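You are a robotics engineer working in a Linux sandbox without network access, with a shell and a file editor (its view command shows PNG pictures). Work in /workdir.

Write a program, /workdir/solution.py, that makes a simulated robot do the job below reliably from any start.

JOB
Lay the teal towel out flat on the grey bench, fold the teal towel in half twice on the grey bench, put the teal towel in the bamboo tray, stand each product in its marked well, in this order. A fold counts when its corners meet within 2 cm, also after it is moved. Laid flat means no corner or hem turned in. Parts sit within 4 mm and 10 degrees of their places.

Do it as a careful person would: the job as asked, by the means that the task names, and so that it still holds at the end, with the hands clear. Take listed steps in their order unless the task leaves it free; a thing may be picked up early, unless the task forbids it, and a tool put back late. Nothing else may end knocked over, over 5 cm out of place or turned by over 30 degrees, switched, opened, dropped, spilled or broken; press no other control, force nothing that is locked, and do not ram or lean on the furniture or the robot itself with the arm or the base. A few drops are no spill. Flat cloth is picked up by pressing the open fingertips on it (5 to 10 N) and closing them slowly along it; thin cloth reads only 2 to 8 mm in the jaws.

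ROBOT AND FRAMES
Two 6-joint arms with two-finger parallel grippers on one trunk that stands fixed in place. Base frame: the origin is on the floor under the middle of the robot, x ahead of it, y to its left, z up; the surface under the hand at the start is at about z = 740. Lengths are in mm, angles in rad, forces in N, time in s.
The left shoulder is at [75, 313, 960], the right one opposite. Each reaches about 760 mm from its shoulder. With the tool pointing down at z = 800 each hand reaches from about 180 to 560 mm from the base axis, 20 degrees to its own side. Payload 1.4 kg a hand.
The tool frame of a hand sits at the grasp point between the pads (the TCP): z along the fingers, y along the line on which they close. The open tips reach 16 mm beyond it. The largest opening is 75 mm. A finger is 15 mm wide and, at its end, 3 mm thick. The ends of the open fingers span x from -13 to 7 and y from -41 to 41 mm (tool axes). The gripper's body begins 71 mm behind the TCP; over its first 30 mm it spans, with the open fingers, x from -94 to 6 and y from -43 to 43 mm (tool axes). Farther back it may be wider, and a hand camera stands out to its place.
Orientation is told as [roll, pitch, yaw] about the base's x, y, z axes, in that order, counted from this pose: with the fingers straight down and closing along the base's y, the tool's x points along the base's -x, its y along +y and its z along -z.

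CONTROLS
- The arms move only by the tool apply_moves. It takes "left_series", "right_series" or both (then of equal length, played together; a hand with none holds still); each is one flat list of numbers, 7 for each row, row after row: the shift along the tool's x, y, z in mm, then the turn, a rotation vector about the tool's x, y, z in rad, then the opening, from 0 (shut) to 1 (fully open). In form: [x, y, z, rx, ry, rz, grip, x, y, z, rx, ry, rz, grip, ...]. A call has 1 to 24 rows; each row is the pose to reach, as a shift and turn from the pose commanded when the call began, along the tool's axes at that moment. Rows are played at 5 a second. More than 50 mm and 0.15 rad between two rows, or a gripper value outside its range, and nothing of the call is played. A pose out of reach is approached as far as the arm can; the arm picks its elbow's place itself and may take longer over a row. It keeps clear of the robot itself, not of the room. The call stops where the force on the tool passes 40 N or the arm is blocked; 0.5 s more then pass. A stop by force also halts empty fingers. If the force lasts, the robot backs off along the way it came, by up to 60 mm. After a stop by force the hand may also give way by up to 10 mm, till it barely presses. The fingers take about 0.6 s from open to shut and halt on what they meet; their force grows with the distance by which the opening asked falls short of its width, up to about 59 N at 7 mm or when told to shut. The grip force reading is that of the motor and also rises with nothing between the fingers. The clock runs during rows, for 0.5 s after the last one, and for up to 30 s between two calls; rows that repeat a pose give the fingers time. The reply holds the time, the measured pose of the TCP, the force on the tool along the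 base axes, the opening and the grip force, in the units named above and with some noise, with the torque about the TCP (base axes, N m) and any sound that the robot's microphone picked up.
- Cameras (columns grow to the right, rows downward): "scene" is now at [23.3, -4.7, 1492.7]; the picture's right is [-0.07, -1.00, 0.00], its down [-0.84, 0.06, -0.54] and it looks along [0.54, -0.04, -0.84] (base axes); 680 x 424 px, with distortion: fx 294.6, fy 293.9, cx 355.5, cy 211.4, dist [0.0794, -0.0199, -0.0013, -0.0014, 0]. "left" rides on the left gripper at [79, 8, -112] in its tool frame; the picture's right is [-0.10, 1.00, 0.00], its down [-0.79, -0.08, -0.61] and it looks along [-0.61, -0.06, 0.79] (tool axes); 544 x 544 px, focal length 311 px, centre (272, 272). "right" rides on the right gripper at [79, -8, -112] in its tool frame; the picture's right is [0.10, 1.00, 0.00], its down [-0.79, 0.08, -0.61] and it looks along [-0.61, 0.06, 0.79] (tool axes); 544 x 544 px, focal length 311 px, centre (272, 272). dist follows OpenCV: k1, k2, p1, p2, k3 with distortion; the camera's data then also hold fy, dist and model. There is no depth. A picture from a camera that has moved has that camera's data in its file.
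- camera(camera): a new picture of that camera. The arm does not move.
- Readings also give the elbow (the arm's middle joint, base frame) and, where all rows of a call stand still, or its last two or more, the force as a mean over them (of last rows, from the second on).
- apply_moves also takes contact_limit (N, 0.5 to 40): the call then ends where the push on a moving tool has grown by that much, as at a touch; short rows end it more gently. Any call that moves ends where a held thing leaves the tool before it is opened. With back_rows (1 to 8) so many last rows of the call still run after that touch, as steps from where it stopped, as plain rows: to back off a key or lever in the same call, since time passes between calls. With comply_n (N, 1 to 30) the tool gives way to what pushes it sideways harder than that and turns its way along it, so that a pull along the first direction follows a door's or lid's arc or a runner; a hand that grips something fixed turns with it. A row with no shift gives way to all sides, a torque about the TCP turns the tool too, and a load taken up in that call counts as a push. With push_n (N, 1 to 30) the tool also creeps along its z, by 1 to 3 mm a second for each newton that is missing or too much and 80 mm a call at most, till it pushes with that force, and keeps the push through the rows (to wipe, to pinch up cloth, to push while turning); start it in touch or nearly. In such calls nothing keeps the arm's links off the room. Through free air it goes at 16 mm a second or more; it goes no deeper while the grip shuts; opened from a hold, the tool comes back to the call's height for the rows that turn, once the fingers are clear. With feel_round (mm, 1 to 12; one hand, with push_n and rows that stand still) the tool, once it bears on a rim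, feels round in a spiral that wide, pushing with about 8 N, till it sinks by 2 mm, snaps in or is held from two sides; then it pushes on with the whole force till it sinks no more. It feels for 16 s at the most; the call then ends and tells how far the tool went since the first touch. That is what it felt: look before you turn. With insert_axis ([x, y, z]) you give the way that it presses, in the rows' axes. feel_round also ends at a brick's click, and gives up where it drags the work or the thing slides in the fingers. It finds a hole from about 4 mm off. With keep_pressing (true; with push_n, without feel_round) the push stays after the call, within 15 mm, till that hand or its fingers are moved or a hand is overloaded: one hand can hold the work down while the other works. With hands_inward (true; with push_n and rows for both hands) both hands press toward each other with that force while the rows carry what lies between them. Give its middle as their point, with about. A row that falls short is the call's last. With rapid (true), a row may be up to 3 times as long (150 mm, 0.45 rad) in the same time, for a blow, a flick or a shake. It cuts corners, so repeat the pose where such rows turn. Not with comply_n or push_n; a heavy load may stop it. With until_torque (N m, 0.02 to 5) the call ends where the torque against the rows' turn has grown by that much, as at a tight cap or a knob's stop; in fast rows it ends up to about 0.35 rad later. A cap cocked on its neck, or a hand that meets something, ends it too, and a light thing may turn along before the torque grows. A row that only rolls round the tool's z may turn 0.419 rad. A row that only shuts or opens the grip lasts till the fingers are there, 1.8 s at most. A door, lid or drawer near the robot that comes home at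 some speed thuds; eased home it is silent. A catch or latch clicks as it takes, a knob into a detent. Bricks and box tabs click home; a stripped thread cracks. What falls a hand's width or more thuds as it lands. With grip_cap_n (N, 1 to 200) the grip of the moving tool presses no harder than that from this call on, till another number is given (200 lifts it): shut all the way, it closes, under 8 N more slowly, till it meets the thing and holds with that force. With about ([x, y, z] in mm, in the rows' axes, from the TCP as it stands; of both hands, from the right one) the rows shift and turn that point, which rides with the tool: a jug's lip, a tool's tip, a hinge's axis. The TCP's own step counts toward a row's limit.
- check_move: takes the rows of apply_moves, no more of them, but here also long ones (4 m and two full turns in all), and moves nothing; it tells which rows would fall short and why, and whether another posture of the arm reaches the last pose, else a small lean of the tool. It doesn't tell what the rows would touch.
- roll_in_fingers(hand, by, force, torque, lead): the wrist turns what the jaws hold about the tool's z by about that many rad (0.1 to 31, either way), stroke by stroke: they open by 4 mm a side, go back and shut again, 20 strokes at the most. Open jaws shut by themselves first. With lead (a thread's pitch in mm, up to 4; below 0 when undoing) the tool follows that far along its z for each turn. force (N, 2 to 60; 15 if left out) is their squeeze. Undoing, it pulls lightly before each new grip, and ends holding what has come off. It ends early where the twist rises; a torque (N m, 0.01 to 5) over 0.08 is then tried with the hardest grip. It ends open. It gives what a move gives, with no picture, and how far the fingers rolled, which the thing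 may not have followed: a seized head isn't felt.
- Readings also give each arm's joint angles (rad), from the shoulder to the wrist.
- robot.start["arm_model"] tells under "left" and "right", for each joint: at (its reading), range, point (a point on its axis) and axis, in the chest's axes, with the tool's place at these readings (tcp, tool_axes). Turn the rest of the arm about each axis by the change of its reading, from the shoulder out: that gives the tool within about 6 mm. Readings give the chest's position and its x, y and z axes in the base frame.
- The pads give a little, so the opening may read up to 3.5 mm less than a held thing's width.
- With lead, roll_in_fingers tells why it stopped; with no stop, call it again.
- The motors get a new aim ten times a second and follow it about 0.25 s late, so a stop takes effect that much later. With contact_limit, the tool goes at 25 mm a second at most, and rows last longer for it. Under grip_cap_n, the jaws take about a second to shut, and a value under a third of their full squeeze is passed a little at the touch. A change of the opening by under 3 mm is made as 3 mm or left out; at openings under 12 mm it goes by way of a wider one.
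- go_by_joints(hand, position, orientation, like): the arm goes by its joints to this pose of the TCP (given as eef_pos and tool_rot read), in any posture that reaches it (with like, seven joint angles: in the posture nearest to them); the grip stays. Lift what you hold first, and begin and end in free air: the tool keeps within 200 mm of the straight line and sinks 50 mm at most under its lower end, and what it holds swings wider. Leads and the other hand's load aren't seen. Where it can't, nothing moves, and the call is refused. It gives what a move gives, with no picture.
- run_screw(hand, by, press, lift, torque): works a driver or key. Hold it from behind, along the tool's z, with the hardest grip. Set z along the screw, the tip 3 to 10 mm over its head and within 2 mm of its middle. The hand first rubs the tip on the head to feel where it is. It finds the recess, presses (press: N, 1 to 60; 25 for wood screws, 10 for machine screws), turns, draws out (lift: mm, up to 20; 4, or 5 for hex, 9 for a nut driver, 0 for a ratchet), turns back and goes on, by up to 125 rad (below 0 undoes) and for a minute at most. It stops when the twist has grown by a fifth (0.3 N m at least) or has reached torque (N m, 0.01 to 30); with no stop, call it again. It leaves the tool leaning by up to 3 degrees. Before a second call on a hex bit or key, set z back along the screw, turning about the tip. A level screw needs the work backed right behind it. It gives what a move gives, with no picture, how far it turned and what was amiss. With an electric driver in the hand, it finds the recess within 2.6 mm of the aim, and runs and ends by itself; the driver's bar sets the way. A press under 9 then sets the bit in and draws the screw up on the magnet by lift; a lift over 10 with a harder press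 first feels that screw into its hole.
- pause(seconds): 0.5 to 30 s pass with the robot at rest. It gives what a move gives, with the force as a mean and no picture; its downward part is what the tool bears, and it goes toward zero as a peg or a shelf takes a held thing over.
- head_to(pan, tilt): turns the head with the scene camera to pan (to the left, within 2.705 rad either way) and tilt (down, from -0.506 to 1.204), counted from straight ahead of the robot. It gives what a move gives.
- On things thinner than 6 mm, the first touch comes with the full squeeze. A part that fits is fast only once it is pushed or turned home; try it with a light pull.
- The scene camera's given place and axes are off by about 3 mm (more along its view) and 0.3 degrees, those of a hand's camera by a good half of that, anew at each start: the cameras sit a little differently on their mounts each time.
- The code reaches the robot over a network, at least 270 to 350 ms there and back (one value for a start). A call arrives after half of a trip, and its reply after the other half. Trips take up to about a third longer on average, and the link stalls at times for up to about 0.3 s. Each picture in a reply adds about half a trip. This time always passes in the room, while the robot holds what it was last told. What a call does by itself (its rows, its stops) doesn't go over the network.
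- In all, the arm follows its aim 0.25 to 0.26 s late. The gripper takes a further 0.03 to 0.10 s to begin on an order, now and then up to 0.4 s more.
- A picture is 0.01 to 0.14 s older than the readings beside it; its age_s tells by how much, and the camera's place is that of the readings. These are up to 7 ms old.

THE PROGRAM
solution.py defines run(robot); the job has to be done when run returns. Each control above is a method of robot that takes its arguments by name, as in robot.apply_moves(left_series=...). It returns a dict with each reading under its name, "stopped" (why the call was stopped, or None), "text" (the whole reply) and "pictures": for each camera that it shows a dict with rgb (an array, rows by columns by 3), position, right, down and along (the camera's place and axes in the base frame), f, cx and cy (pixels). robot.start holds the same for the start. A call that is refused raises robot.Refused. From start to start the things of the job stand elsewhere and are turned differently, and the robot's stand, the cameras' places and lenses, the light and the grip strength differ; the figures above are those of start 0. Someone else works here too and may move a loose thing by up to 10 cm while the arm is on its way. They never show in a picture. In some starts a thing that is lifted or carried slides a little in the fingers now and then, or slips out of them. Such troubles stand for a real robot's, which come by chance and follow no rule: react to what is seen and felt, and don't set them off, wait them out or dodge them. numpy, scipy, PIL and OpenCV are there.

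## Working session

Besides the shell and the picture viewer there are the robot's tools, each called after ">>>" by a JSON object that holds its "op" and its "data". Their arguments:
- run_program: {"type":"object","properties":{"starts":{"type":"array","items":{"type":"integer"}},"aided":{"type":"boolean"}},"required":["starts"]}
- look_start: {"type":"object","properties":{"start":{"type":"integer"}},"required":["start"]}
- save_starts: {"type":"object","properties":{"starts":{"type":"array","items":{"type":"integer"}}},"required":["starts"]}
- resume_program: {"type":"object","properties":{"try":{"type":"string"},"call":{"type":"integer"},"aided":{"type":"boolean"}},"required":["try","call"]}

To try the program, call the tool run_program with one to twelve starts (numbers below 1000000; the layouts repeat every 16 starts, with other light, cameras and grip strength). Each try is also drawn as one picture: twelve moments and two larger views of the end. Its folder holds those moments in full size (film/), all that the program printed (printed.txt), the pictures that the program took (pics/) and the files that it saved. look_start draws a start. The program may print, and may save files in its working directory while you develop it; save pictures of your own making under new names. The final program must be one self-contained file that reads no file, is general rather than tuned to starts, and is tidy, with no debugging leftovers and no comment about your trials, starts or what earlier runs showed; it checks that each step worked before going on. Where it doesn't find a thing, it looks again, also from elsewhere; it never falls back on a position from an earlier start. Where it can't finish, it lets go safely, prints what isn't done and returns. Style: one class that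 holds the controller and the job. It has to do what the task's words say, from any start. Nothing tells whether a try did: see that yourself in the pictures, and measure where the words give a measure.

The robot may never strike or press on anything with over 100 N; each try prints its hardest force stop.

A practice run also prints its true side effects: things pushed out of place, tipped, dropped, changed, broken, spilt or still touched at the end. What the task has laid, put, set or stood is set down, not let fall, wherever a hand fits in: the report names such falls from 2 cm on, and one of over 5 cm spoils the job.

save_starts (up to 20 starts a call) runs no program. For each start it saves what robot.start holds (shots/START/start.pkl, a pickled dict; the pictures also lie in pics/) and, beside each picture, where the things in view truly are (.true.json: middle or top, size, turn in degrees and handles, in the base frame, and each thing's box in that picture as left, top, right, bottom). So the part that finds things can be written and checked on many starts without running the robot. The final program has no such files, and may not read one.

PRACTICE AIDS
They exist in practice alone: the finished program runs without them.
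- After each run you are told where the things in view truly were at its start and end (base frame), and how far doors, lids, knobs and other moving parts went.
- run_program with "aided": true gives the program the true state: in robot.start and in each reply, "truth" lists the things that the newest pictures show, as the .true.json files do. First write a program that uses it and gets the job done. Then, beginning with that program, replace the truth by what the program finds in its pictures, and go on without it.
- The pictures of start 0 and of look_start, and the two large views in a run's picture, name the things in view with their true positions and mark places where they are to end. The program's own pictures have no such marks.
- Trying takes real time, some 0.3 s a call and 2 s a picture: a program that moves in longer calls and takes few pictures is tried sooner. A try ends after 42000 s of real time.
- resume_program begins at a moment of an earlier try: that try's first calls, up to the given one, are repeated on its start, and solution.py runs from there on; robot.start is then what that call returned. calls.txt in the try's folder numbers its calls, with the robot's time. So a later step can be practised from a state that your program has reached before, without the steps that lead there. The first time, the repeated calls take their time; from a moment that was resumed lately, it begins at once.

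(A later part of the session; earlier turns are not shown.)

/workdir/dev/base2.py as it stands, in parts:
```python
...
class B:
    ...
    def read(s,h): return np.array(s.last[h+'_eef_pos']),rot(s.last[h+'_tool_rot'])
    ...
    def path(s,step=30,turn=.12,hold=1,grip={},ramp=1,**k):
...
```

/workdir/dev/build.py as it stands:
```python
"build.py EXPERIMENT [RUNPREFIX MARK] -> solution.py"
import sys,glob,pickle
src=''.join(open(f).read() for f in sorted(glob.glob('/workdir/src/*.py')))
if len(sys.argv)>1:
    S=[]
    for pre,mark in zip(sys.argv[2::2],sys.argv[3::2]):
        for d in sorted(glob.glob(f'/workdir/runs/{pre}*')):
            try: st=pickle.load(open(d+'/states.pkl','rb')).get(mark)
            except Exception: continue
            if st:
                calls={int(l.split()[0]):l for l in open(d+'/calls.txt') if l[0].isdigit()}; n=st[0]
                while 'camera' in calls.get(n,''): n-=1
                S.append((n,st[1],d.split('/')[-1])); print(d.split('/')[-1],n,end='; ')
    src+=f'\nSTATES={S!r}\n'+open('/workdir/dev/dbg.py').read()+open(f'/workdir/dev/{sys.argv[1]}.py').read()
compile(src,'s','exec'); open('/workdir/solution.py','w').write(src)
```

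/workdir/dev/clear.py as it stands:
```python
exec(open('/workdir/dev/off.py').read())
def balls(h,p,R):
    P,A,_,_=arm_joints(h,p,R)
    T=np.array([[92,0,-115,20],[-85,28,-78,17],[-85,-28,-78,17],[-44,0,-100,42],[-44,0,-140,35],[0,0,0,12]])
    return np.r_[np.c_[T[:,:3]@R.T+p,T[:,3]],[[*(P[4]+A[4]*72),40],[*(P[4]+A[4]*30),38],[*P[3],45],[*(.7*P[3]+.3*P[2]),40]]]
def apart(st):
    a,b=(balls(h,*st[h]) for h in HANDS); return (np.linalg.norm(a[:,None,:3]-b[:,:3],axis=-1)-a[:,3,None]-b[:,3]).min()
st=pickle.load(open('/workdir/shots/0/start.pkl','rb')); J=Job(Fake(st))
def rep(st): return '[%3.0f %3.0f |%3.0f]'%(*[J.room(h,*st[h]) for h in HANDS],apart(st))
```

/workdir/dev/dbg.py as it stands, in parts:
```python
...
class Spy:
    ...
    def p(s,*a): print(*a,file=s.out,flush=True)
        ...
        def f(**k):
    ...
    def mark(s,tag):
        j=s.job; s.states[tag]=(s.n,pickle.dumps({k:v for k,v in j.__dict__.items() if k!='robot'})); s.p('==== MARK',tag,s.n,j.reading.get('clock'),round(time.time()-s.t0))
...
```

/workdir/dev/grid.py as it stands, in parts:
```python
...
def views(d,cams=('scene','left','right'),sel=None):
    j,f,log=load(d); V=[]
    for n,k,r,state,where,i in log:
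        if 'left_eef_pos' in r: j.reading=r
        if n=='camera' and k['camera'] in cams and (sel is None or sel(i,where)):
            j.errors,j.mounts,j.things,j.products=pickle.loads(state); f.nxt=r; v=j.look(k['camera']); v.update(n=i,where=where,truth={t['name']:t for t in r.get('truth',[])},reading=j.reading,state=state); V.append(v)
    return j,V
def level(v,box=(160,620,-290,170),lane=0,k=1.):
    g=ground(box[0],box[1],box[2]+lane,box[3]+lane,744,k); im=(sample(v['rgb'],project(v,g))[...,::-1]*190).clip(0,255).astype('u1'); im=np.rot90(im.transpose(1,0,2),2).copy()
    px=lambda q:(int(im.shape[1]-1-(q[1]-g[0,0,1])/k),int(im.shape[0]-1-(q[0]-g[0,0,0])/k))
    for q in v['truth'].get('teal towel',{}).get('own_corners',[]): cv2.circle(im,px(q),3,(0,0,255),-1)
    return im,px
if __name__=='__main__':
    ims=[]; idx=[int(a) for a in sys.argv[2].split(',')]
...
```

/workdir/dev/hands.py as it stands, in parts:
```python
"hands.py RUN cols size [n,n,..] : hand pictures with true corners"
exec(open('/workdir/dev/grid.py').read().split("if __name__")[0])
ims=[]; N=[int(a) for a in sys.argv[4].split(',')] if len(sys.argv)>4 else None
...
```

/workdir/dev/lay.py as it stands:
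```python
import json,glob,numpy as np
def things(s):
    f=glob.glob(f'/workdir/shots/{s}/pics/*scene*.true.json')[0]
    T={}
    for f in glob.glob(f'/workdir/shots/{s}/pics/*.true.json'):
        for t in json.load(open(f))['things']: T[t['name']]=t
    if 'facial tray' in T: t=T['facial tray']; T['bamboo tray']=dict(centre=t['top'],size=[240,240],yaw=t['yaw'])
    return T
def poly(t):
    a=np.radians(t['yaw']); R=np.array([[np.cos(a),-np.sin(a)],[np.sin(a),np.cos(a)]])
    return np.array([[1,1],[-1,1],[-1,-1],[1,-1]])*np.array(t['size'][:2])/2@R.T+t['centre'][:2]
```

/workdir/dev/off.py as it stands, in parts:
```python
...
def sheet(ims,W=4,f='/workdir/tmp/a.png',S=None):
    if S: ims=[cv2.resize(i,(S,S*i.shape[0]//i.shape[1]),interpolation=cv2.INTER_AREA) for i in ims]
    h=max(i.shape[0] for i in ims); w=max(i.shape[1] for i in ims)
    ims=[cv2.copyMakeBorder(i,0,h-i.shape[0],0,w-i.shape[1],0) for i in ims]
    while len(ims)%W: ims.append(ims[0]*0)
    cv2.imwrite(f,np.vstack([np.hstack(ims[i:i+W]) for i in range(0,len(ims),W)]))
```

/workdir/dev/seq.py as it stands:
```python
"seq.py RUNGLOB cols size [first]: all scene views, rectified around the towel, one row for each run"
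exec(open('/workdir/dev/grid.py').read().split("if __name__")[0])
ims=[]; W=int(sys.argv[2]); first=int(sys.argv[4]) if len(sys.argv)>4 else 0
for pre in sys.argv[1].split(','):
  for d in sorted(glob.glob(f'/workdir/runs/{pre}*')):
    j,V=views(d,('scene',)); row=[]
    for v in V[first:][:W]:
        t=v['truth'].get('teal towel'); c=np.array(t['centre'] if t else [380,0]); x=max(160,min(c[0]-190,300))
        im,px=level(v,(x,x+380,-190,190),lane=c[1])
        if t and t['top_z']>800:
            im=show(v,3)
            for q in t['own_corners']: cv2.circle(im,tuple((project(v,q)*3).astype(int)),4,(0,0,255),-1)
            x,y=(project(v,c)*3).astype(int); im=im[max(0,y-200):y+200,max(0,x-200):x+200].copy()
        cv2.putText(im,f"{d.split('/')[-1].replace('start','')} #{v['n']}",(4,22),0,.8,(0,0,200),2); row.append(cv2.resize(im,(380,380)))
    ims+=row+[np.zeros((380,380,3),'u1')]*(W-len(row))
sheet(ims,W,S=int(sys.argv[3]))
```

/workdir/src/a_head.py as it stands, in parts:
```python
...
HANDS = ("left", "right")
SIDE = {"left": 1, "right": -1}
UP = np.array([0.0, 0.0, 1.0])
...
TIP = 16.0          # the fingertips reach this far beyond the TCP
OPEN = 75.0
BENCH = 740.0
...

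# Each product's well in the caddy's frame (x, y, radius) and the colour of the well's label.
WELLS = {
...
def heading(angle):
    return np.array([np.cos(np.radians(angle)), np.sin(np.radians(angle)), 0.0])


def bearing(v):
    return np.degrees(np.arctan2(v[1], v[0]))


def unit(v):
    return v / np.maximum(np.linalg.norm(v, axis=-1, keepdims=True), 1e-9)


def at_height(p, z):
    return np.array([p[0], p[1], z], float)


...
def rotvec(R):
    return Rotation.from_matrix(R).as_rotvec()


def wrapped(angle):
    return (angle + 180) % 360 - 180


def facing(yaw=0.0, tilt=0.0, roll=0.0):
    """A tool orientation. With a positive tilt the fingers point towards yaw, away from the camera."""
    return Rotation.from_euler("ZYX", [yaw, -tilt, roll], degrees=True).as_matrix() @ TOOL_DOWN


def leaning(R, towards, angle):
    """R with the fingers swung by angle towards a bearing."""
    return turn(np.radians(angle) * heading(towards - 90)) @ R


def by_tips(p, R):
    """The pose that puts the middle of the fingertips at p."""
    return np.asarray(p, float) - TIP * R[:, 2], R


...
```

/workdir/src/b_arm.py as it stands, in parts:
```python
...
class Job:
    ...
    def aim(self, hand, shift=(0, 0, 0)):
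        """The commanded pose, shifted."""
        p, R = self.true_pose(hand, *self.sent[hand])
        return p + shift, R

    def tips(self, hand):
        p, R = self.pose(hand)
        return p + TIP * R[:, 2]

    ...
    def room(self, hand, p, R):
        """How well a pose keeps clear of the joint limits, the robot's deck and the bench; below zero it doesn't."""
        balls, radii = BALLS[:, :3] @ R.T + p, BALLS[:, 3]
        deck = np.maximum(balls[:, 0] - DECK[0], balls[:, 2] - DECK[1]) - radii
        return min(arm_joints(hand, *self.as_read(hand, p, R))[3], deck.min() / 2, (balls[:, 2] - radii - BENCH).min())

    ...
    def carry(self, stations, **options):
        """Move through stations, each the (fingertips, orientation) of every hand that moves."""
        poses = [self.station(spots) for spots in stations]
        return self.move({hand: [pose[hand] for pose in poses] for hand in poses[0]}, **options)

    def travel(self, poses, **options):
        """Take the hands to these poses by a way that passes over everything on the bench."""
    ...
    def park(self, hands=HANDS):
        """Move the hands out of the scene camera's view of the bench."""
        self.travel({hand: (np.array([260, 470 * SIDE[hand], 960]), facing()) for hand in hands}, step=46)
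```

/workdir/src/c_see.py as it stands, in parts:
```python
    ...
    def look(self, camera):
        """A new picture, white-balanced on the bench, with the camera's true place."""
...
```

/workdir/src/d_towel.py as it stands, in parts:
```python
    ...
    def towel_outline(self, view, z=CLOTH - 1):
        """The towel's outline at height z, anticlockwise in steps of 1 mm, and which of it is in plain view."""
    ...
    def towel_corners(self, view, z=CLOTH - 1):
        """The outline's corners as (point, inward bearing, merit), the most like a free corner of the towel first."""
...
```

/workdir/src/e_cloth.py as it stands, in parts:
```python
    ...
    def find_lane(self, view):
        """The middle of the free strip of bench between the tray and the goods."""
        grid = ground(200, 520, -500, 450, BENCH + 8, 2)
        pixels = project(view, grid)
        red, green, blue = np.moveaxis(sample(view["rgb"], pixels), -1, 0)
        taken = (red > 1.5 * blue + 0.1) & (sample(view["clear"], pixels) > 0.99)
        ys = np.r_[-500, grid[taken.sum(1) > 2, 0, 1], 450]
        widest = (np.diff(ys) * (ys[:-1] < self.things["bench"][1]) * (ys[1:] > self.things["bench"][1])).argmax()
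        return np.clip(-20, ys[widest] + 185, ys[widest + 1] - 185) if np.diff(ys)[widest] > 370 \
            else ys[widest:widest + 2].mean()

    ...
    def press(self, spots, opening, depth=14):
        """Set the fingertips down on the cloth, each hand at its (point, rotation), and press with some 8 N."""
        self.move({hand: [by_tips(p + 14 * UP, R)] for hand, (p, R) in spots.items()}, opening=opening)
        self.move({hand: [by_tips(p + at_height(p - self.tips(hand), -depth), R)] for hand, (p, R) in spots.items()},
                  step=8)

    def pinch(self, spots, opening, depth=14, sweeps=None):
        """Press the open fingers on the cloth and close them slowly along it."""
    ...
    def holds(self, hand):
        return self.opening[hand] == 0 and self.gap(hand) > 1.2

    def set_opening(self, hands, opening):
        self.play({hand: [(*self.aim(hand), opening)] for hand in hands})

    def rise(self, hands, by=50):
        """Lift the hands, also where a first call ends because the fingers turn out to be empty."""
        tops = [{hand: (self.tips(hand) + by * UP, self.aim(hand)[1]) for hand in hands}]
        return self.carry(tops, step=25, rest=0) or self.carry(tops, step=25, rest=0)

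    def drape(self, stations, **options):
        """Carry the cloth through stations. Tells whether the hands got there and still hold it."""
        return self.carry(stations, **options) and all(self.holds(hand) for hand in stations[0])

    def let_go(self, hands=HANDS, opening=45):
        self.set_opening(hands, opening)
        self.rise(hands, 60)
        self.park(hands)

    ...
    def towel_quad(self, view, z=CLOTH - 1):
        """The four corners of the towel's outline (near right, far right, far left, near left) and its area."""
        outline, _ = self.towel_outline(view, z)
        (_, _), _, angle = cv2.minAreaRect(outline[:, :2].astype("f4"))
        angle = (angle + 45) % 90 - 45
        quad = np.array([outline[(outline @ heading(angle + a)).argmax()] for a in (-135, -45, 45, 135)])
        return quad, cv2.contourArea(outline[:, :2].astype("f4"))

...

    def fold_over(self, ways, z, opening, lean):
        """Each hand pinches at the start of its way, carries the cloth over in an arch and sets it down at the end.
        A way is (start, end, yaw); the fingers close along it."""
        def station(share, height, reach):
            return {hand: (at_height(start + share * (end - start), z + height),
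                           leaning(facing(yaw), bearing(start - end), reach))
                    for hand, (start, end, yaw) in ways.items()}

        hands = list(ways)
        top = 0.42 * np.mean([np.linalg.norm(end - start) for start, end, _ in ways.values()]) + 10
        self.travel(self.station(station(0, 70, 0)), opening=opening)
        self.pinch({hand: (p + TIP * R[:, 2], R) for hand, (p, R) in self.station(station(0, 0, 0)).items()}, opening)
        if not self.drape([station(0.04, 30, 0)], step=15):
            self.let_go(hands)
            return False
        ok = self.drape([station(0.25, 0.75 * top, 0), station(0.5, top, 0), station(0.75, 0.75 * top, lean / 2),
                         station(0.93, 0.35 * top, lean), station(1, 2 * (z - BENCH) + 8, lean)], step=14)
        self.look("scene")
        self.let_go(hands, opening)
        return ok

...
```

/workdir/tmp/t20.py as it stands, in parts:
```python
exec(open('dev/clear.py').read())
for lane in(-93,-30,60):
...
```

View /workdir/tmp/a.png

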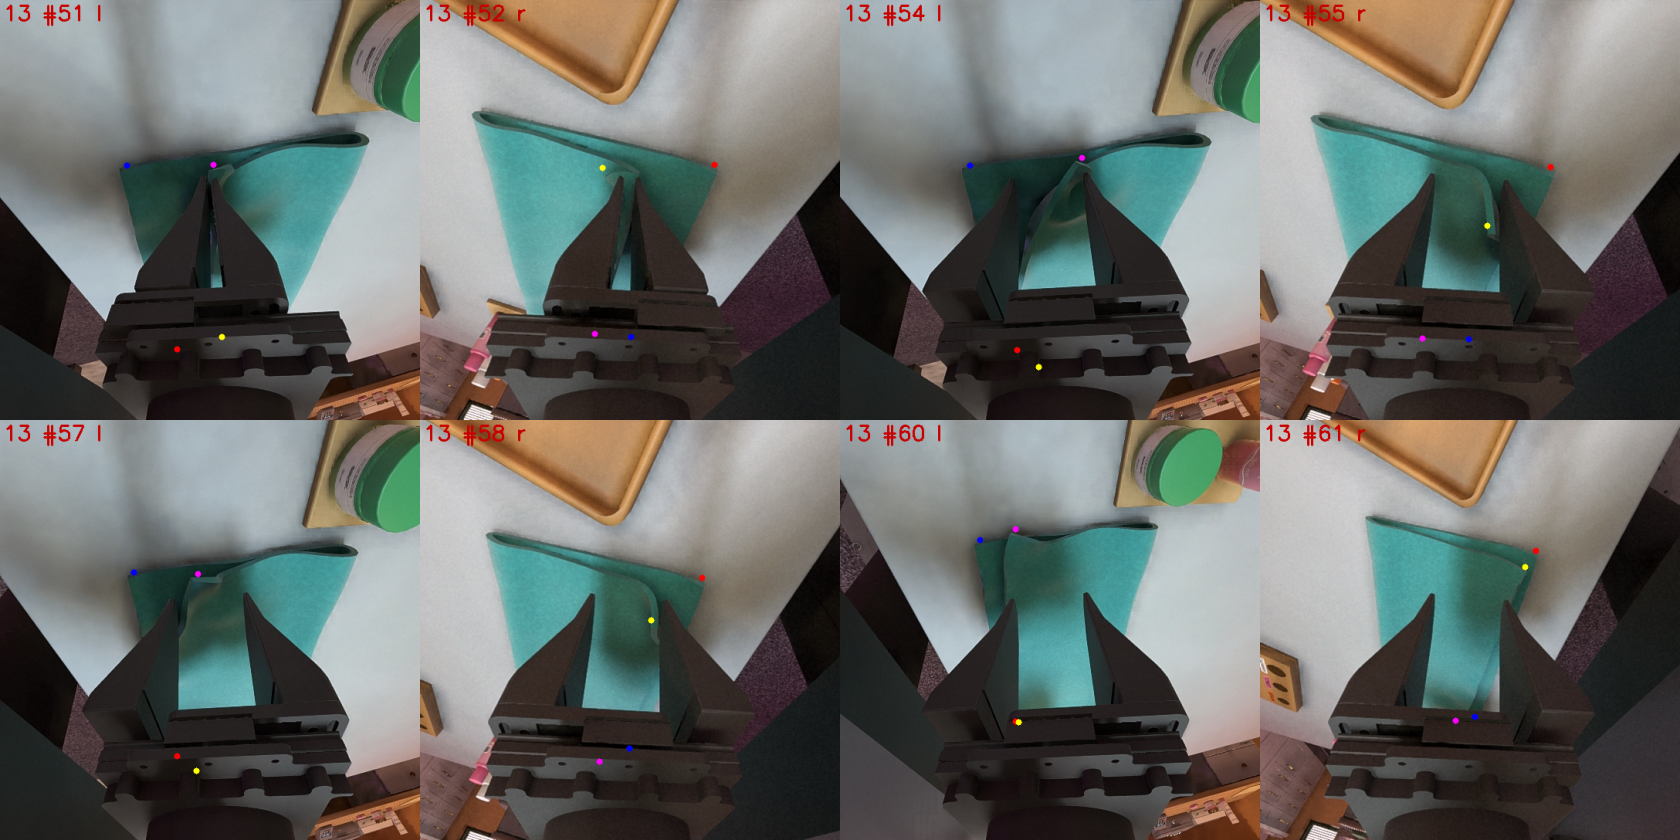

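```bash
cd /workdir && for d in 025 026; do sed -n '1,/MARK f1/p' runs/$d*/out.txt | grep -v 'cam\|>>\|travel\|MARK\|RESU' | cut -c1-150 | sed -n '3,12p'; done; cat > tmp/t22.py <<'E'
exec(open('dev/grid.py').read().split("if __name__")[0])
j,V=views(glob.glob('runs/027*')[0],HANDS); ims=[]
for v in V:
    if v['n'] not in(51,52,60,61): continue
    c=np.array(v['truth']['teal towel']['own_corners']); y=c[3 if v['camera']=='left' else 0,1]
    im,px=level(v,(210,440,y-50,y+50),k=.25); 
    for x in range(220,440,20): cv2.putText(im,str(x),px((x,y+48)),0,.5,(0,0,0),1); cv2.line(im,px((x,y+50)),px((x,y+44)),(0,0,0))
    ims.append(im); print(v['eye'])
sheet(ims,4,S=340)
E
python3 tmp/t22.py
```

```text
47 110.8 press/pinch l tips [506.2 139.1 743. ] err [ 1.8  0.4 13. ] [ 0.2 -0.6 -0.2] F [-0.2, -0.4, 6.1] gap 42.3
47 110.8 press/pinch r tips [ 508.1 -147.4  745. ] err [ 1.5 -2.8 15. ] [ 0.  -0.3 -0.6] F [-2.1, -1.3, 4.5] gap 42.0
48 115.0 pinch/_run_code/_run_module_as_main l tips [509.8 138.4 742.9] err [ 5.2 -0.2 12.9] [ 0.  -1.3  0.1] F [2.0, -0.3, 5.7] gap 3.8
48 115.0 pinch/_run_code/_run_module_as_main r tips [ 510.6 -146.7  744.6] err [ 3.8 -2.1 14.6] [-0.2 -1.  -0.3] F [-1.4, 0.9, 3.7] gap 6.6
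50 119.6 carry/drape l tips [394.7 136.8 843.6] err [-0.8  1.2 -5.4] [ 0.1 -0.1  0.1] F [-5.0, 4.4, -0.4] gap 3.8
50 119.6 carry/drape r tips [ 398.8 -151.6  847.3] err [ 2.1 -1.2 -1.7] [ 0.2 -0.3 -0. ] F [0.6, 0.4, -1.3] gap 6.6
52 124.0 carry/drape l tips [283.1 125.  756.8] err [-1.2 -0.3 -3.2] [-0.3  0.5 -0.2] F [0.5, -0.2, 1.4] gap 3.8
52 124.0 carry/drape r tips [ 300.6 -161.1  763.7] err [3.  0.2 3.7] [ 0.9 -0.3  0.1] F [0.2, 0.4, 0.9] gap 6.6
54 126.3 set_opening/_run_code/_run_module_as_main l tips [283.1 125.  756.9] err [-1.2 -0.3 -3.1] [-0.3  0.6 -0.3] F [1.2, 0.0, -0.3] gap 41.6
54 126.3 set_opening/_run_code/_run_module_as_main r tips [ 300.4 -161.6  762.5] err [ 2.8 -0.2  2.5] [ 0.7 -0.4  0.1] F [-0.1, -0.8, 1.0] gap 42.3
45 105.8 press/pinch l tips [510.3 219.2 741.6] err [ 3.  -0.2 11.6] [-0.2 -0.5  0.1] F [1.7, -0.1, 5.4] gap 42.2
45 105.8 press/pinch r tips [503.9 -67.3 746.8] err [ 2.5 -2.  16.8] [-0.2 -0.5 -0.2] F [6.5, 3.0, 6.0] gap 41.9
46 114.3 pinch/_run_code/_run_module_as_main l tips [512.9 218.9 744.5] err [ 5.4 -0.6 14.5] [ 0.3 -1.4 -0.3] F [4.5, -0.7, 4.5] gap 3.1
46 114.3 pinch/_run_code/_run_module_as_main r tips [509.6 -63.2 747.5] err [ 7.8  1.9 17.5] [ 0.5 -1.8 -0.2] F [2.5, 1.4, 5.5] gap 7.2
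48 118.7 carry/drape l tips [399.8 212.1 847.2] err [ 1.2 -3.  -1.8] [-0.4 -0.2 -0.4] F [1.3, -1.1, -0.7] gap 3.1
48 118.7 carry/drape r tips [396.4 -69.6 847. ] err [ 1.7  0.3 -2. ] [-0.2 -0.5  0. ] F [1.6, 1.9, 1.0] gap 7.0
50 123.0 carry/drape l tips [291.3 216.8 759.6] err [ 0.8 -2.7 -0.4] [-0.3  0.1 -0.4] F [0.8, -1.7, -0.2] gap 3.0
50 123.0 carry/drape r tips [277.  -59.6 759.9] err [ 3.4  4.6 -0.1] [ 0.8 -0.4  0.4] F [1.5, 1.2, -0.6] gap 7.2
52 124.7 set_opening/_run_code/_run_module_as_main l tips [291.1 217.3 759.6] err [ 0.6 -2.2 -0.4] [-0.2  0.1 -0.4] F [1.2, -1.5, 0.7] gap 42.0
52 124.7 set_opening/_run_code/_run_module_as_main r tips [274.9 -62.  759.5] err [ 1.4  2.4 -0.5] [ 0.3 -0.1 -0. ] F [0.2, 0.7, -0.2] gap 42.1
[271.45 306.37 879.63]
[ 259.95 -151.87  877.47]
[265.27 309.69 957.49]
[ 252.1  -163.47  953.67]
```

View /workdir/tmp/a.png

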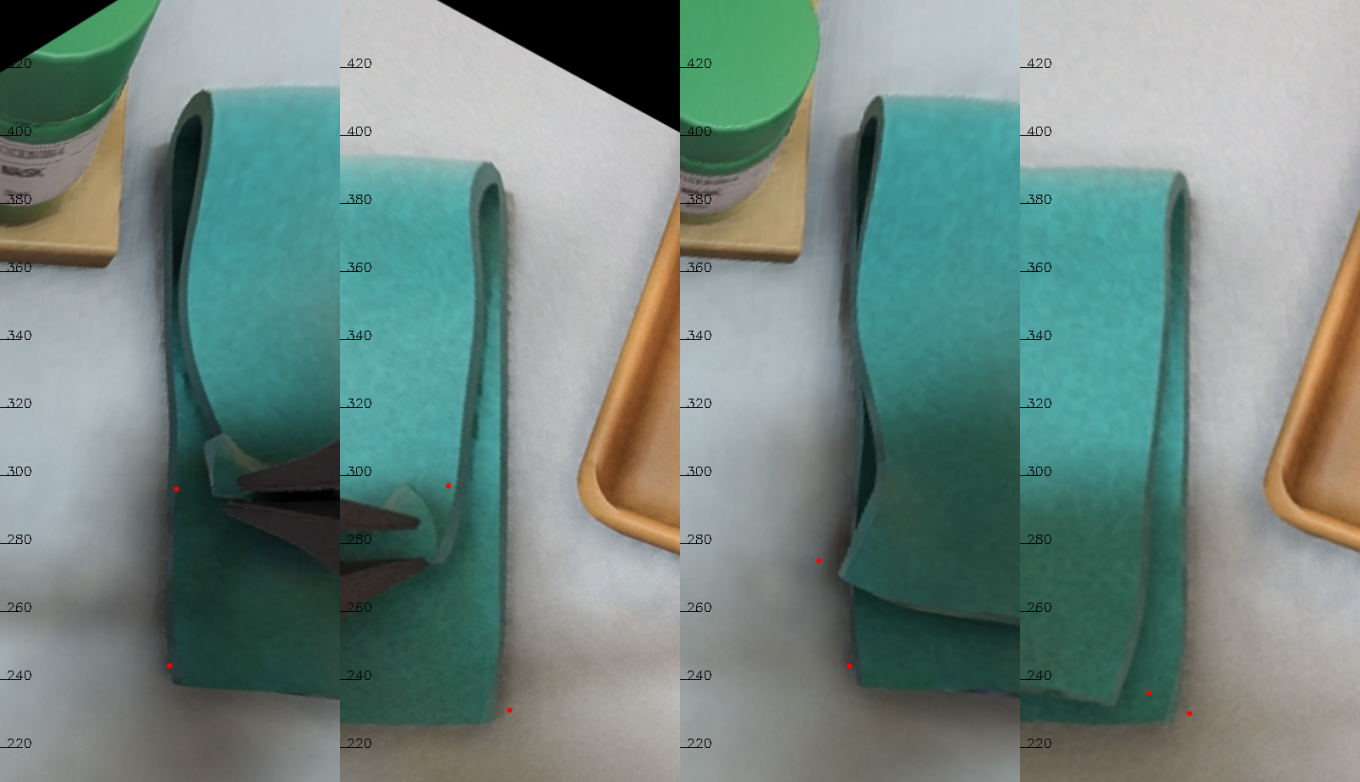

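```bash
cd /workdir && python3 - <<'E'
s=open('src/e_cloth.py').read()
a=s.index('    def fold_over(')
s=s[:a]+'''    def corner_near(self, view, point, inward, z, within=35):
        near = [c[0] for c in self.towel_corners(view, z)
                if np.linalg.norm((c[0] - point)[:2]) < within and abs(wrapped(c[1] - inward)) < 30]
        return near[0] if near else None

    def take_edge(self, grips, layers):
        """Pinch and raise corners that lie in so many layers; a grip is (corner, along, across), two directions
        into the cloth, and the fingers close along the first. Gives how far across each hand holds, or None."""
        z = BENCH + 4.5 * layers
        back, across_by, opening, roll = PINCHES[layers]
        insets = {}
        for attempt in range(3):
            def spots(height):
                return {hand: (corner + (back + 3 * attempt) * along + (across_by + 3 * attempt) * across + height * UP,
                               leaning(facing(bearing(across)), bearing(along), roll))
                        for hand, (corner, along, across) in grips.items() if hand not in insets}

            if attempt:
                self.carry([spots(60)], opening=OPEN)
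            else:
                self.travel(self.station(spots(60)), opening=OPEN)
            for hand in spots(0):
                corner, along, across = grips[hand]
                corner = self.corner_near(self.look(hand), corner, bearing(along + across), z, 45)
                if corner is None:
                    return None
                grips[hand] = corner, along, across
            poses = self.station(spots(0))
            self.pinch({hand: (p + TIP * R[:, 2], R) for hand, (p, R) in poses.items()}, opening + 6 * attempt,
                       sweeps={hand: grips[hand][1] * (layers > 1) for hand in poses})
            taken = {hand: (self.tips(hand) - grips[hand][0]) @ grips[hand][2] for hand in poses}
            self.rise(list(poses), 28)
            insets.update({hand: inset for hand, inset in taken.items() if self.holds(hand)})
            if len(insets) == len(grips):
                return insets
        return None

    def fold(self, ways, layers):
        """Fold the towel over. Each hand's way is (corner, the corner that it goes to, direction across)."""
        z = BENCH + 4.5 * layers
        insets = self.take_edge({hand: (a, unit(b - a), across) for hand, (a, b, across) in ways.items()}, layers)
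        if insets is None:
            self.let_go(list(ways))
            return False
        along = {hand: at_height(unit(b - a), 0) for hand, (a, b, _) in ways.items()}
        ends = {hand: b - 18 * (layers == 1) * along[hand] for hand, (_, b, _) in ways.items()}
        short = {hand: 65 for hand in ways}

        def station(before, height, reach):
            return {hand: (at_height(ends[hand] - (short[hand] + before) * along[hand] + insets[hand] * across, z + height),
                           leaning(facing(bearing(across)), bearing(-along[hand]), reach))
                    for hand, (_, _, across) in ways.items()}

        def measure():
            widths = {}
            for hand, (_, _, across) in ways.items():
                view = self.look(hand)
                corner = self.corner_near(view, ends[hand], bearing(across - along[hand]), z)
                if corner is not None:
                    ends[hand] = corner
                outline = self.towel_outline(view, BENCH + 4 + 11 * layers)[0] - ends[hand]
                widths[hand] = (outline[abs(outline @ across - 15) < 15] @ -along[hand]).max()
                self.robot.p('W', hand, corner, widths[hand].round(1), (self.tips(hand) - ends[hand]).round())
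            return widths

        ok = self.drape([station(140, 75, 0), station(80, 105, 0), station(30, 70, 5)], step=14)
        if ok:
            measure()
            ok = self.drape([station(8, 40, 8), station(0, 10 + 6 * layers, 12)], step=10)
        for _ in range(3):
            if not ok:
                break
            widths = measure()
            if max(widths.values()) < FOLD_WIDTH[layers] + 1.5:
                break
            for hand, width in widths.items():
                short[hand] -= np.clip(1.8 * (width - FOLD_WIDTH[layers]), 0, 30)
            ok = self.drape([station(0, 10 + 6 * layers, 12)], step=8)
        self.set_opening(list(ways), 45)
        self.carry([station(-5, 35, 8), station(-15, 70, 0)], step=15)
        return ok

    def put_in_tray(self, quad, diagonal):
        along, across = unit(quad[3] - quad[0]), unit(quad[1] - quad[0])
        insets = self.take_edge({"right": (quad[0], along, across)}, 4)
        if insets is None:
            self.let_go(["right"])
            return False
        spot = at_height(self.tips("right"), BENCH + 10)
        inward = bearing(along + across * diagonal)
        tray = self.things["tray"]
        yaw = min(tray[2] + np.arange(45 * diagonal, 400, 90), key=lambda a: abs(wrapped(a - 45)))
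        length = 185 if diagonal else 130
        end = at_height(tray, BENCH + 5) - (70 if diagonal else 45) * heading(yaw)

        def station(base, way, out, height, reach):
            return {"right": (base + out * heading(way) + height * UP, leaning(facing(way + bearing(across) - inward), way, reach))}

        ok = self.drape([station(spot, inward, 0.3 * length, 0.55 * length, 8), station(spot, inward, 0.7 * length, length + 30, 15),
                         station(end, yaw, length, length + 50, 20)], step=18, rest=3)
        self.look("scene")
        ok = ok and self.drape([station(end, yaw, 0.9 * length, length, 20), station(end, yaw, 0.45 * length, 0.5 * length, 20),
                                station(end, yaw, 22, 42, 15), station(end, yaw, 0, 22, 10)], step=14)
        self.let_go(["right"], 55)
        return ok
'''
open('src/e_cloth.py','w').write(s)
s=open('src/a_head.py').read()
s=s.replace('''# Each product's well''','''# By the number of layers: where a corner is pinched (along and across), the opening and the fingers' roll.
PINCHES = {1: (30, 15, 42, 0), 2: (16, 25, 46, 10), 4: (20, 28, 58, 15)}
FOLD_WIDTH = {1: 153, 2: 150}  # from the corners to the crease

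# Each product's well''')
open('src/a_head.py','w').write(s)
E
cat > dev/x7.py <<'E'
def tw(j,s,tag):
    j.park(); v=j.look('scene'); t=s.truth['teal towel']; c=np.array(t['own_corners']); q,a=j.towel_quad(v); s.mark(tag)
    D=np.linalg.norm(c[:,None,:2]-c[:,:2],axis=-1)[np.triu_indices(4,1)]
    print(tag,t['lies_open'],np.sort(D).astype(int)[:(0 if tag[0]=='s' else 2 if tag=='f1' else 6)],t['top_z'],end=' | '); return q
def main(j,s):
    q=tw(j,s,'smooth')
    ok=j.fold({'right':(q[1],q[0],unit(q[2]-q[1])),'left':(q[2],q[3],unit(q[1]-q[2]))},1); [j.look(h) for h in HANDS]; q=tw(j,s,'f1')
    if not ok: return
    ok=j.fold({'left':(q[3],q[0],np.cross(UP,unit(q[0]-q[3])))},2); j.look('left'); q=tw(j,s,'f2')
    if not ok: return
    j.put_in_tray(q,1); tw(j,s,'tray')
E
python3 dev/build.py x7 022 smooth
```

```text
022_start0 43; 022_start13 41; 022_start3 41; 022_start5 48; 022_start7 43; 022_start9 41; 
```

>>> {"op": "resume_program", "data": {"try": "022_start0", "call": 43, "aided": true}}

```text
start 0: the program ran to its end; ended at 226 s after 62 calls; force stops 0; side effects: none; picture: runs/028_start0/film.png
truly, at the start (base frame, mm): teal towel middle [404.0, 1.0, 758.0], its own corners [[280.0, -23.0, 743.0], [403.0, -98.0, 743.0], [526.0, -28.0, 743.0], [370.0, 110.0, 743.0]], 35% lying open; grey bench top [600.0, -55.0, 740.0], turned -90.0 degrees; facial tray top [399.0, -414.0, 745.0], turned -112.0 degrees; facial caddy middle [657.0, 210.0, 750.0], turned 38.0 degrees; small cleanser bottle middle [473.0, 266.0, 792.0], turned -85.0 degrees; small toner bottle middle [478.0, 198.0, 788.0], turned -85.0 degrees; small serum bottle middle [467.0, 334.0, 781.0], turned -85.0 degrees; small mask jar middle [410.0, 193.0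, 769.0], turned -85.0 degrees; small cream jar middle [399.0, 328.0, 768.0], turned -85.0 degrees; small eye gel vial middle [405.0, 261.0, 776.0], turned -85.0 degrees; goods board middle [439.0, 263.0, 744.0], turned -85.0 degrees; bamboo tray middle [399.0, -414.0, 751.0], turned -112.0 degrees
truly, at the end (base frame, mm): teal towel middle [436.0, -417.0, 765.0], its own corners [[308.0, -417.0, 748.0], [354.0, -493.0, 771.0], [366.0, -473.0, 769.0], [463.0, -295.0, 770.0]], 31% lying open; grey bench top [600.0, -55.0, 740.0], turned -90.0 degrees; facial tray top [399.0, -414.0, 745.0], turned -112.0 degrees; facial caddy middle [657.0, 210.0, 750.0], turned 38.0 degrees; small cleanser bottle middle [473.0, 266.0, 792.0], turned -85.0 degrees; small toner bottle middle [478.0, 198.0, 788.0], turned -85.0 degrees; small serum bottle middle [467.0, 334.0, 781.0], turned -85.0 degrees; small mask jar middle [410.0, 193.0, 769.0], turned -85.0 degrees; small cream jar middle [399.0, 328.0, 768.0], turned -85.0 degrees; small eye gel vial middle [405.0, 261.0, 776.0], turned -85.0 degrees; bamboo tray middle [399.0, -414.0, 751.0], turned -112.0 degrees; goods board middle [439.0, 263.0, 744.0], turned -85.0 degrees
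smooth 0.99 [] 752.0 | f1 0.5 [87 93] 776.0 | f2 0.29 [27 56 74 80 85 97] 789.0 | tray 0.31 [ 23  80  88 197 202 226] 801.0 |
```

>>> {"op": "resume_program", "data": {"try": "022_start13", "call": 41, "aided": true}}

```text
start 13: the program ran to its end; ended at 205 s after 58 calls; force stops 0; side effects: none; picture: runs/029_start13/film.png
truly, at the start (base frame, mm): teal towel middle [404.0, 101.0, 758.0], its own corners [[280.0, 77.0, 743.0], [403.0, 2.0, 743.0], [526.0, 72.0, 743.0], [370.0, 210.0, 743.0]], 35% lying open; grey bench top [600.0, 45.0, 740.0], turned -90.0 degrees; facial tray top [360.0, -261.0, 745.0], turned -110.0 degrees; facial caddy middle [668.0, 263.0, 750.0], turned 71.0 degrees; small cleanser bottle middle [466.0, 339.0, 792.0], turned -94.0 degrees; small toner bottle middle [461.0, 271.0, 788.0], turned -94.0 degrees; small serum bottle middle [471.0, 407.0, 781.0], turned -94.0 degrees; small mask jar middle [393.0, 276.0, 769.0], turned -94.0 degrees; small cream jar middle [373.0, 459.0, 764.0], turned 179.0 degrees; small eye gel vial middle [398.0, 344.0, 776.0], turned -94.0 degrees; bamboo tray middle [360.0, -261.0, 751.0], turned -110.0 degrees; goods board middle [432.0, 341.0, 744.0], turned -94.0 degrees
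truly, at the end (base frame, mm): teal towel middle [394.0, -262.0, 762.0], its own corners [[260.0, -290.0, 748.0], [318.0, -328.0, 767.0], [339.0, -352.0, 774.0], [472.0, -114.0, 765.0]], 32% lying open; grey bench top [600.0, 45.0, 740.0], turned -90.0 degrees; facial tray top [360.0, -262.0, 745.0], turned -110.0 degrees; facial caddy middle [668.0, 263.0, 750.0], turned 71.0 degrees; small cleanser bottle middle [466.0, 339.0, 792.0], turned -94.0 degrees; small toner bottle middle [461.0, 271.0, 788.0], turned -94.0 degrees; small serum bottle middle [471.0, 407.0, 781.0], turned -94.0 degrees; small mask jar middle [393.0, 276.0, 769.0], turned -94.0 degrees; small cream jar middle [373.0, 459.0, 764.0], turned 179.0 degrees; small eye gel vial middle [398.0, 344.0, 776.0], turned -94.0 degrees; goods board middle [432.0, 341.0, 744.0], turned -94.0 degrees; bamboo tray middle [360.0, -262.0, 751.0], turned -110.0 degrees
smooth 0.99 [] 751.0 | f1 0.51 [69 95] 771.0 | f2 0.27 [ 36  66  84  99 102 137] 795.0 | tray 0.32 [ 31  69 100 263 272 275] 800.0 |
```

```bash
cd /workdir && for d in 028 029; do grep '^W\|>>\|Error\|cam scene\| pinch/' runs/$d*/out.txt | sed 's/_run_code//; s/err.*gap/gap/' | cut -c1-130; done; python3 dev/seq.py 028,029 4 300 1
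```

```text
45 cam scene look/tw/ [[216, -164, 746], [529, -160, 743], [527, 154, 743], [215, 137, 744]] 752.0 0.99
51 123.7 pinch/take_edge/fold l tips [499.9 136.5 743.2] gap 8.8
51 123.7 pinch/take_edge/fold r tips [ 504.7 -149.8  744.7] gap 4.5
W right [ 239.  -166.5  744.5] 158.2 [90. 18. 68.]
W left [247.1 150.2 744.5] 145.4 [ 79. -27.  65.]
W right [ 241.4 -167.9  744.5] 155.7 [63. 18. 19.]
W left [246.8 150.  744.5] 150.5 [ 66. -16.  15.]
W right [ 241.  -169.   744.5] 156.1 [62. 18. 18.]
W left [246.9 150.  744.5] 150.3 [ 65. -16.  15.]
W right [ 238.  -166.3  744.5] 155.2 [59. 16. 17.]
W left [247.  150.2 744.5] 150.3 [ 65. -16.  14.]
71 cam scene look/tw/ [[229, -160, 747], [322, -159, 755], [334, 150, 759], [247, 150, 745]] 776.0 0.5
76 164.2 pinch/take_edge/fold l tips [266.4 116.8 742.9] gap 3.8
W left [ 228.5 -152.4  749. ] 173.3 [32. 87. 67.]
W left [ 231.  -153.5  749. ] 168.7 [26. 65. 20.]
W left [ 243.2 -181.9  749. ] 174.4 [13. 69. 17.]
W left None 140.2 [24. 12. 14.]
90 cam scene look/tw/ [[277, -231, 748], [340, -191, 756], [326, -167, 763], [243, -186, 753]] 789.0 0.29
95 200.3 pinch/take_edge/put_in_tray r tips [ 280.7 -183.9  749. ] gap 7.3
99 cam scene look/put_in_tray/ [[485, -364, 993], [540, -388, 1010], [540, -379, 998], [459, -301, 762]] 1010.0 0.15
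105 cam scene look/tw/ [[308, -417, 748], [354, -493, 771], [366, -473, 769], [463, -295, 770]] 801.0 0.31
43 cam scene look/tw/ [[214, -85, 748], [527, -79, 743], [530, 234, 743], [218, 217, 744]] 751.0 0.99
49 113.5 pinch/take_edge/fold l tips [496.  217.8 742.3] gap 3.9
49 113.5 pinch/take_edge/fold r tips [505.1 -56.  747.8] gap 3.8
W right [249.9 -84.3 744.5] 153.5 [77. 22. 68.]
W left [241.6 222.  744.5] 153.9 [ 84. -19.  68.]
W right [256.1 -87.5 744.5] 151.4 [58. 26. 18.]
W left [240.6 219.3 744.5] 155.0 [ 66. -15.  17.]
W right [261.  -92.  744.5] 151.5 [57. 28. 17.]
W left [234.9 214.3 744.5] 155.8 [ 67. -11.  16.]
W right [268.2 -97.7 744.5] 150.4 [56. 30. 17.]
W left [223.7 205.8 744.5] 157.0 [67. -8. 16.]
69 cam scene look/tw/ [[275, -106, 749], [342, -88, 762], [302, 210, 759], [208, 191, 744]] 771.0 0.51
74 151.9 pinch/take_edge/fold l tips [230.1 163.3 744.5] gap 4.3
W left [ 263.4 -109.8  749. ] 158.3 [12. 97. 72.]
W left [ 261.3 -108.5  749. ] 148.1 [11. 62. 25.]
84 cam scene look/tw/ [[275, -106, 749], [340, -91, 757], [374, -104, 753], [264, -22, 755]] 795.0 0.27
89 180.4 pinch/take_edge/put_in_tray r tips [289.8 -52.7 752.2] gap 8.5
93 cam scene look/put_in_tray/ [[438, -210, 965], [488, -237, 984], [499, -273, 1007], [533, -111, 804]] 1025.0 0.12
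99 cam scene look/tw/ [[260, -290, 748], [318, -328, 767], [339, -352, 774], [472, -114, 765]] 800.0 0.32
```

View /workdir/tmp/a.png

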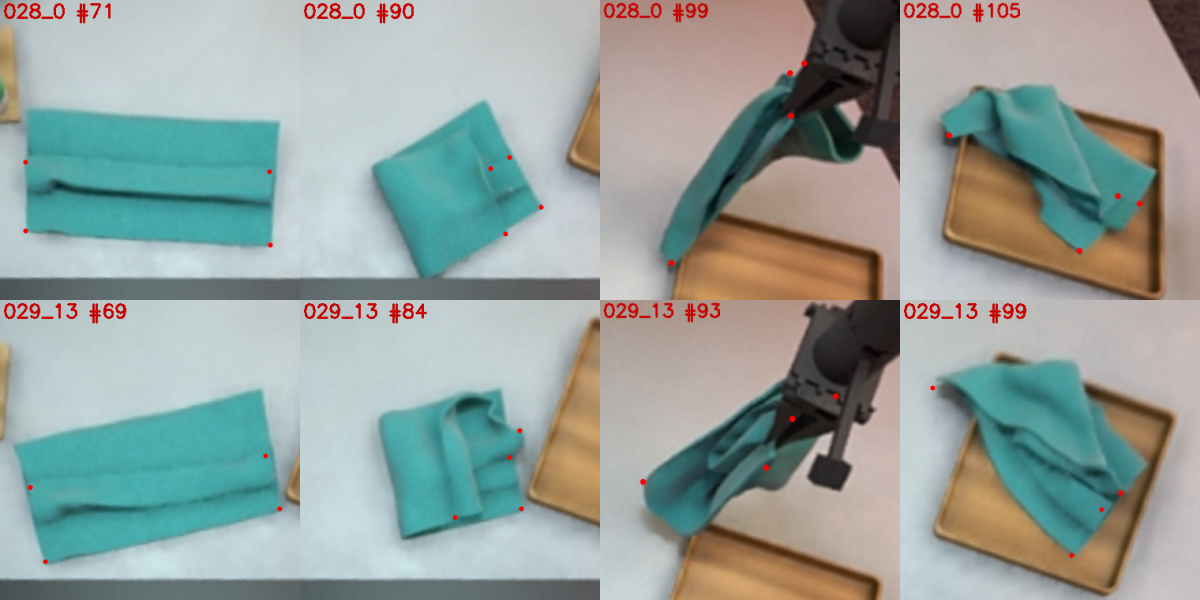

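```bash
cd /workdir && cat > tmp/t23.py <<'E'
exec(open('dev/clear.py').read())
def dev(R,Q): return np.degrees(np.linalg.norm(rotvec(R@Q.T)))
for lane in(-93,-30,60):
    print('lane',lane)
    for x in(265,285,305):
        o=[]
        for reach in(25,35,45):
            sp={h:(np.array([x,lane+140*SIDE[h],758.]),leaning(facing(-90*SIDE[h]),0,reach)) for h in HANDS}; P=J.station(sp); o.append(rep(P)+' d%.0f,%.0f'%tuple(dev(P[h][1],sp[h][1]) for h in HANDS))
        print(' f1',x,*o)
    for h in HANDS:
      for d in(1,-1):
        for x in(265,300):
            a=J.room(h,*by_tips((x,lane-140*d,745),leaning(facing(0),90*d,10)))
            print(' f2',h,'toward',d,x,'pinch %.0f'%a,'top %.0f'%J.room(h,*by_tips((x,lane,850),facing(0))),'end',[round(J.room(h,*by_tips((x,lane+115*d,765),leaning(facing(0),-90*d,r)))) for r in(10,20,30,40)],end=' |')
        print()
E
python3 tmp/t23.py; python3 - <<'E'
import sys; sys.path.insert(0,'dev')
from lay import *
for s in range(16):
    T=things(s); t=poly(T['bamboo tray']); b=poly(T['goods board']); c=poly(T['facial caddy'])
    def edge(P,x0,x1,f):
        Q=np.vstack([np.linspace(P[i],P[i-1],200) for i in range(4)]); Q=Q[(Q[:,0]>x0)&(Q[:,0]<x1)]; return round(f(Q[:,1])) if len(Q) else None
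    print(s,'tray',edge(t,200,530,max),edge(t,230,410,max),'board',edge(b,200,530,min),'caddy xmin',c[c[:,0].argmin()].round(),end=' ;; ' if s%2==0 else '\n')
E
```

```text
lane -93
 f1 265 [  7   6 | 40] d5,5 [  3   7 | 68] d12,17 [ -2  -0 |103] d25,21
 f1 285 [ 10  10 | 46] d5,5 [  6   6 | 52] d7,10 [  1   3 | 47] d23,13
 f1 305 [ 16  14 | 51] d5,5 [  3   3 | 52] d12,12 [  4   7 | 36] d15,18
 f2 left toward 1 265 pinch -38 top 16 end [5, 2, -1, -1] | f2 left toward 1 300 pinch -44 top 9 end [16, 16, 16, 16] |
 f2 left toward -1 265 pinch -1 top 16 end [-30, -45, -59, -72] | f2 left toward -1 300 pinch 16 top 9 end [-36, -50, -64, -77] |
 f2 right toward 1 265 pinch -1 top 37 end [5, 2, -2, -25] | f2 right toward 1 300 pinch 16 top 35 end [16, 11, -12, -24] |
 f2 right toward -1 265 pinch -1 top 37 end [5, 2, -1, -1] | f2 right toward -1 300 pinch 16 top 35 end [16, 16, 16, 16] |
lane -30
 f1 265 [  7   7 | 64] d10,10 [  4   4 | 48] d13,13 [ -0   1 |150] d26,28
 f1 285 [ 11  11 | 71] d10,10 [  6   7 | 36] d8,9 [  3   3 | 61] d23,18
 f1 305 [ 16  16 | 41] d5,5 [  3   3 | 42] d12,12 [  4   6 | 42] d13,15
 f2 left toward 1 265 pinch -16 top 28 end [5, 2, -1, -1] | f2 left toward 1 300 pinch -23 top 25 end [16, 16, 16, 16] |
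 f2 left toward -1 265 pinch -1 top 28 end [-9, -23, -37, -50] | f2 left toward -1 300 pinch 16 top 25 end [-15, -29, -42, -55] |
 f2 right toward 1 265 pinch -1 top 33 end [5, -11, -18, -29] | f2 right toward 1 300 pinch 16 top 31 end [4, -10, -22, -35] |
 f2 right toward -1 265 pinch -1 top 33 end [5, 2, -1, -1] | f2 right toward -1 300 pinch -3 top 31 end [16, 16, 16, 16] |
lane 60
 f1 265 [  7   7 | 69] d10,10 [  4   4 | 55] d13,12 [  1  -1 |109] d19,25
 f1 285 [ 10  10 | 39] d5,5 [  8   6 | 42] d10,7 [  3   2 | 51] d14,23
 f1 305 [ 16  16 | 44] d5,5 [  3   3 | 46] d12,12 [  6   3 | 64] d16,14
 f2 left toward 1 265 pinch -1 top 35 end [5, 2, -1, -1] | f2 left toward 1 300 pinch 7 top 33 end [16, 16, 16, 16] |
 f2 left toward -1 265 pinch -1 top 35 end [5, 2, -18, -25] | f2 left toward -1 300 pinch 16 top 33 end [14, 0, -17, -25] |
 f2 right toward 1 265 pinch -1 top 24 end [-19, -33, -47, -60] | f2 right toward 1 300 pinch 16 top 18 end [-25, -39, -53, -66] |
 f2 right toward -1 265 pinch -27 top 24 end [5, 2, -1, -1] | f2 right toward -1 300 pinch -33 top 18 end [16, 16, 16, 16] |
0 tray -258 -258 board 158 caddy xmin [538. 200.] ;; 1 tray -215 -239 board 147 caddy xmin [544. 311.]
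2 tray -206 -213 board 132 caddy xmin [565.  75.] ;; 3 tray -268 -268 board 166 caddy xmin [527.  91.]
4 tray -290 -301 board 116 caddy xmin [536. 136.] ;; 5 tray -299 -299 board 112 caddy xmin [558. 196.]
6 tray -230 -254 board 137 caddy xmin [538. 135.] ;; 7 tray -287 -287 board 109 caddy xmin [562. 191.]
8 tray -246 -249 board 148 caddy xmin [559. 308.] ;; 9 tray -292 -296 board 103 caddy xmin [531.  51.]
10 tray -300 -330 board 136 caddy xmin [577. 203.] ;; 11 tray -219 -221 board 132 caddy xmin [529. 199.]
12 tray -256 -256 board 88 caddy xmin [529. 192.] ;; 13 tray -107 -107 board 237 caddy xmin [574. 190.]
14 tray -314 -335 board 166 caddy xmin [591. 106.] ;; 15 tray -295 -301 board 146 caddy xmin [567.  52.]
```

```bash
cd /workdir && python3 - <<'E'
s=open('src/e_cloth.py').read()
a=s.index('        along = {hand: at_height(unit(b - a), 0)'); b=s.index('    def put_in_tray(')
s=s[:a]+'''        along = {hand: at_height(unit(b - a), 0) for hand, (a, b, _) in ways.items()}
        ends = {hand: b - 20 * (layers == 1) * along[hand] for hand, (_, b, _) in ways.items()}
        short = dict.fromkeys(ways, 45)

        def station(before, height, trail):
            return {hand: (at_height(ends[hand] - (short[hand] + before) * along[hand] + insets[hand] * across, z + height),
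                           leaning(facing(bearing(across)), bearing(-along[hand]), trail))
                    for hand, (_, _, across) in ways.items()}

        ok = self.drape([station(160, 75, 0), station(100, 100, 0), station(42, 62, 0)], step=14)
        for hand, (_, _, across) in ways.items() if ok else ():
            view = self.look(hand)
            corner = self.corner_near(view, ends[hand], bearing(across - along[hand]), z)
            if corner is not None:
                ends[hand] = corner
                outline = self.towel_outline(view, BENCH + 4 + 11 * layers)[0] - corner
                width = (outline[abs(outline @ across - 15) < 15] @ -along[hand]).max()
                tips = self.tips(hand) - corner
                laid = width + np.hypot(width + tips @ along[hand], tips[2] - 15)
                short[hand] = np.clip(2 * FOLD_WIDTH[layers] - laid, 20, 70)
                self.robot.p('W', hand, corner, width.round(1), tips.round(), laid.round(), short[hand].round())
        ok = ok and self.drape([station(14, 50, 15), station(4, 32, 30), station(0, 8 + 6 * layers, 35)], step=10)
        for hand in ways:
            self.look(hand)
        self.set_opening(list(ways), 40)
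        self.carry([station(-8, 35, 30), station(-15, 75, 15)], step=15)
        return ok

    def slide(self, hand, start, end, opening=60):
        """Press on the folded towel and slide it over the bench; start and end are (point, yaw)."""
        self.travel(self.station({hand: (start[0] + 45 * UP, facing(start[1]))}), opening=opening)
        self.press({hand: (start[0], facing(start[1]))}, opening, 9)
        z = self.aim(hand)[0][2] - TIP
        self.carry([{hand: (at_height(start[0] + share * (end[0] - start[0]), z), facing(start[1] + share * (end[1] - start[1])))}
                    for share in (0.25, 0.5, 0.75, 1)], step=12)
        self.rise([hand], 60)

'''+s[b:]
s=s.replace("np.clip(-20, ys","np.clip(-60, ys")
open('src/e_cloth.py','w').write(s)
s=open('src/a_head.py').read()
s=s.replace('{1: (30, 15, 42, 0), 2: (16, 25, 46, 10)','{1: (25, 15, 42, 0), 2: (16, 32, 46, 10)').replace('{1: 153, 2: 150}','{1: 152, 2: 149}')
open('src/a_head.py','w').write(s)
s=open('dev/x7.py').read()
s=s[:s.index("    ok=j.fold({'left':(q[3]")]+'''    h='right' if j.lane<10 else 'left'; a,b=(q[3],q[0])[::-SIDE[h]]
    ok=j.fold({h:(a,b,np.cross(UP,unit(q[0]-q[3])))},2); j.look(h); q=tw(j,s,'f2')
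'''
open('dev/x7.py','w').write(s)
E
python3 dev/build.py x7 022 smooth
```

```text
022_start0 43; 022_start13 41; 022_start3 41; 022_start5 48; 022_start7 43; 022_start9 41; 
```

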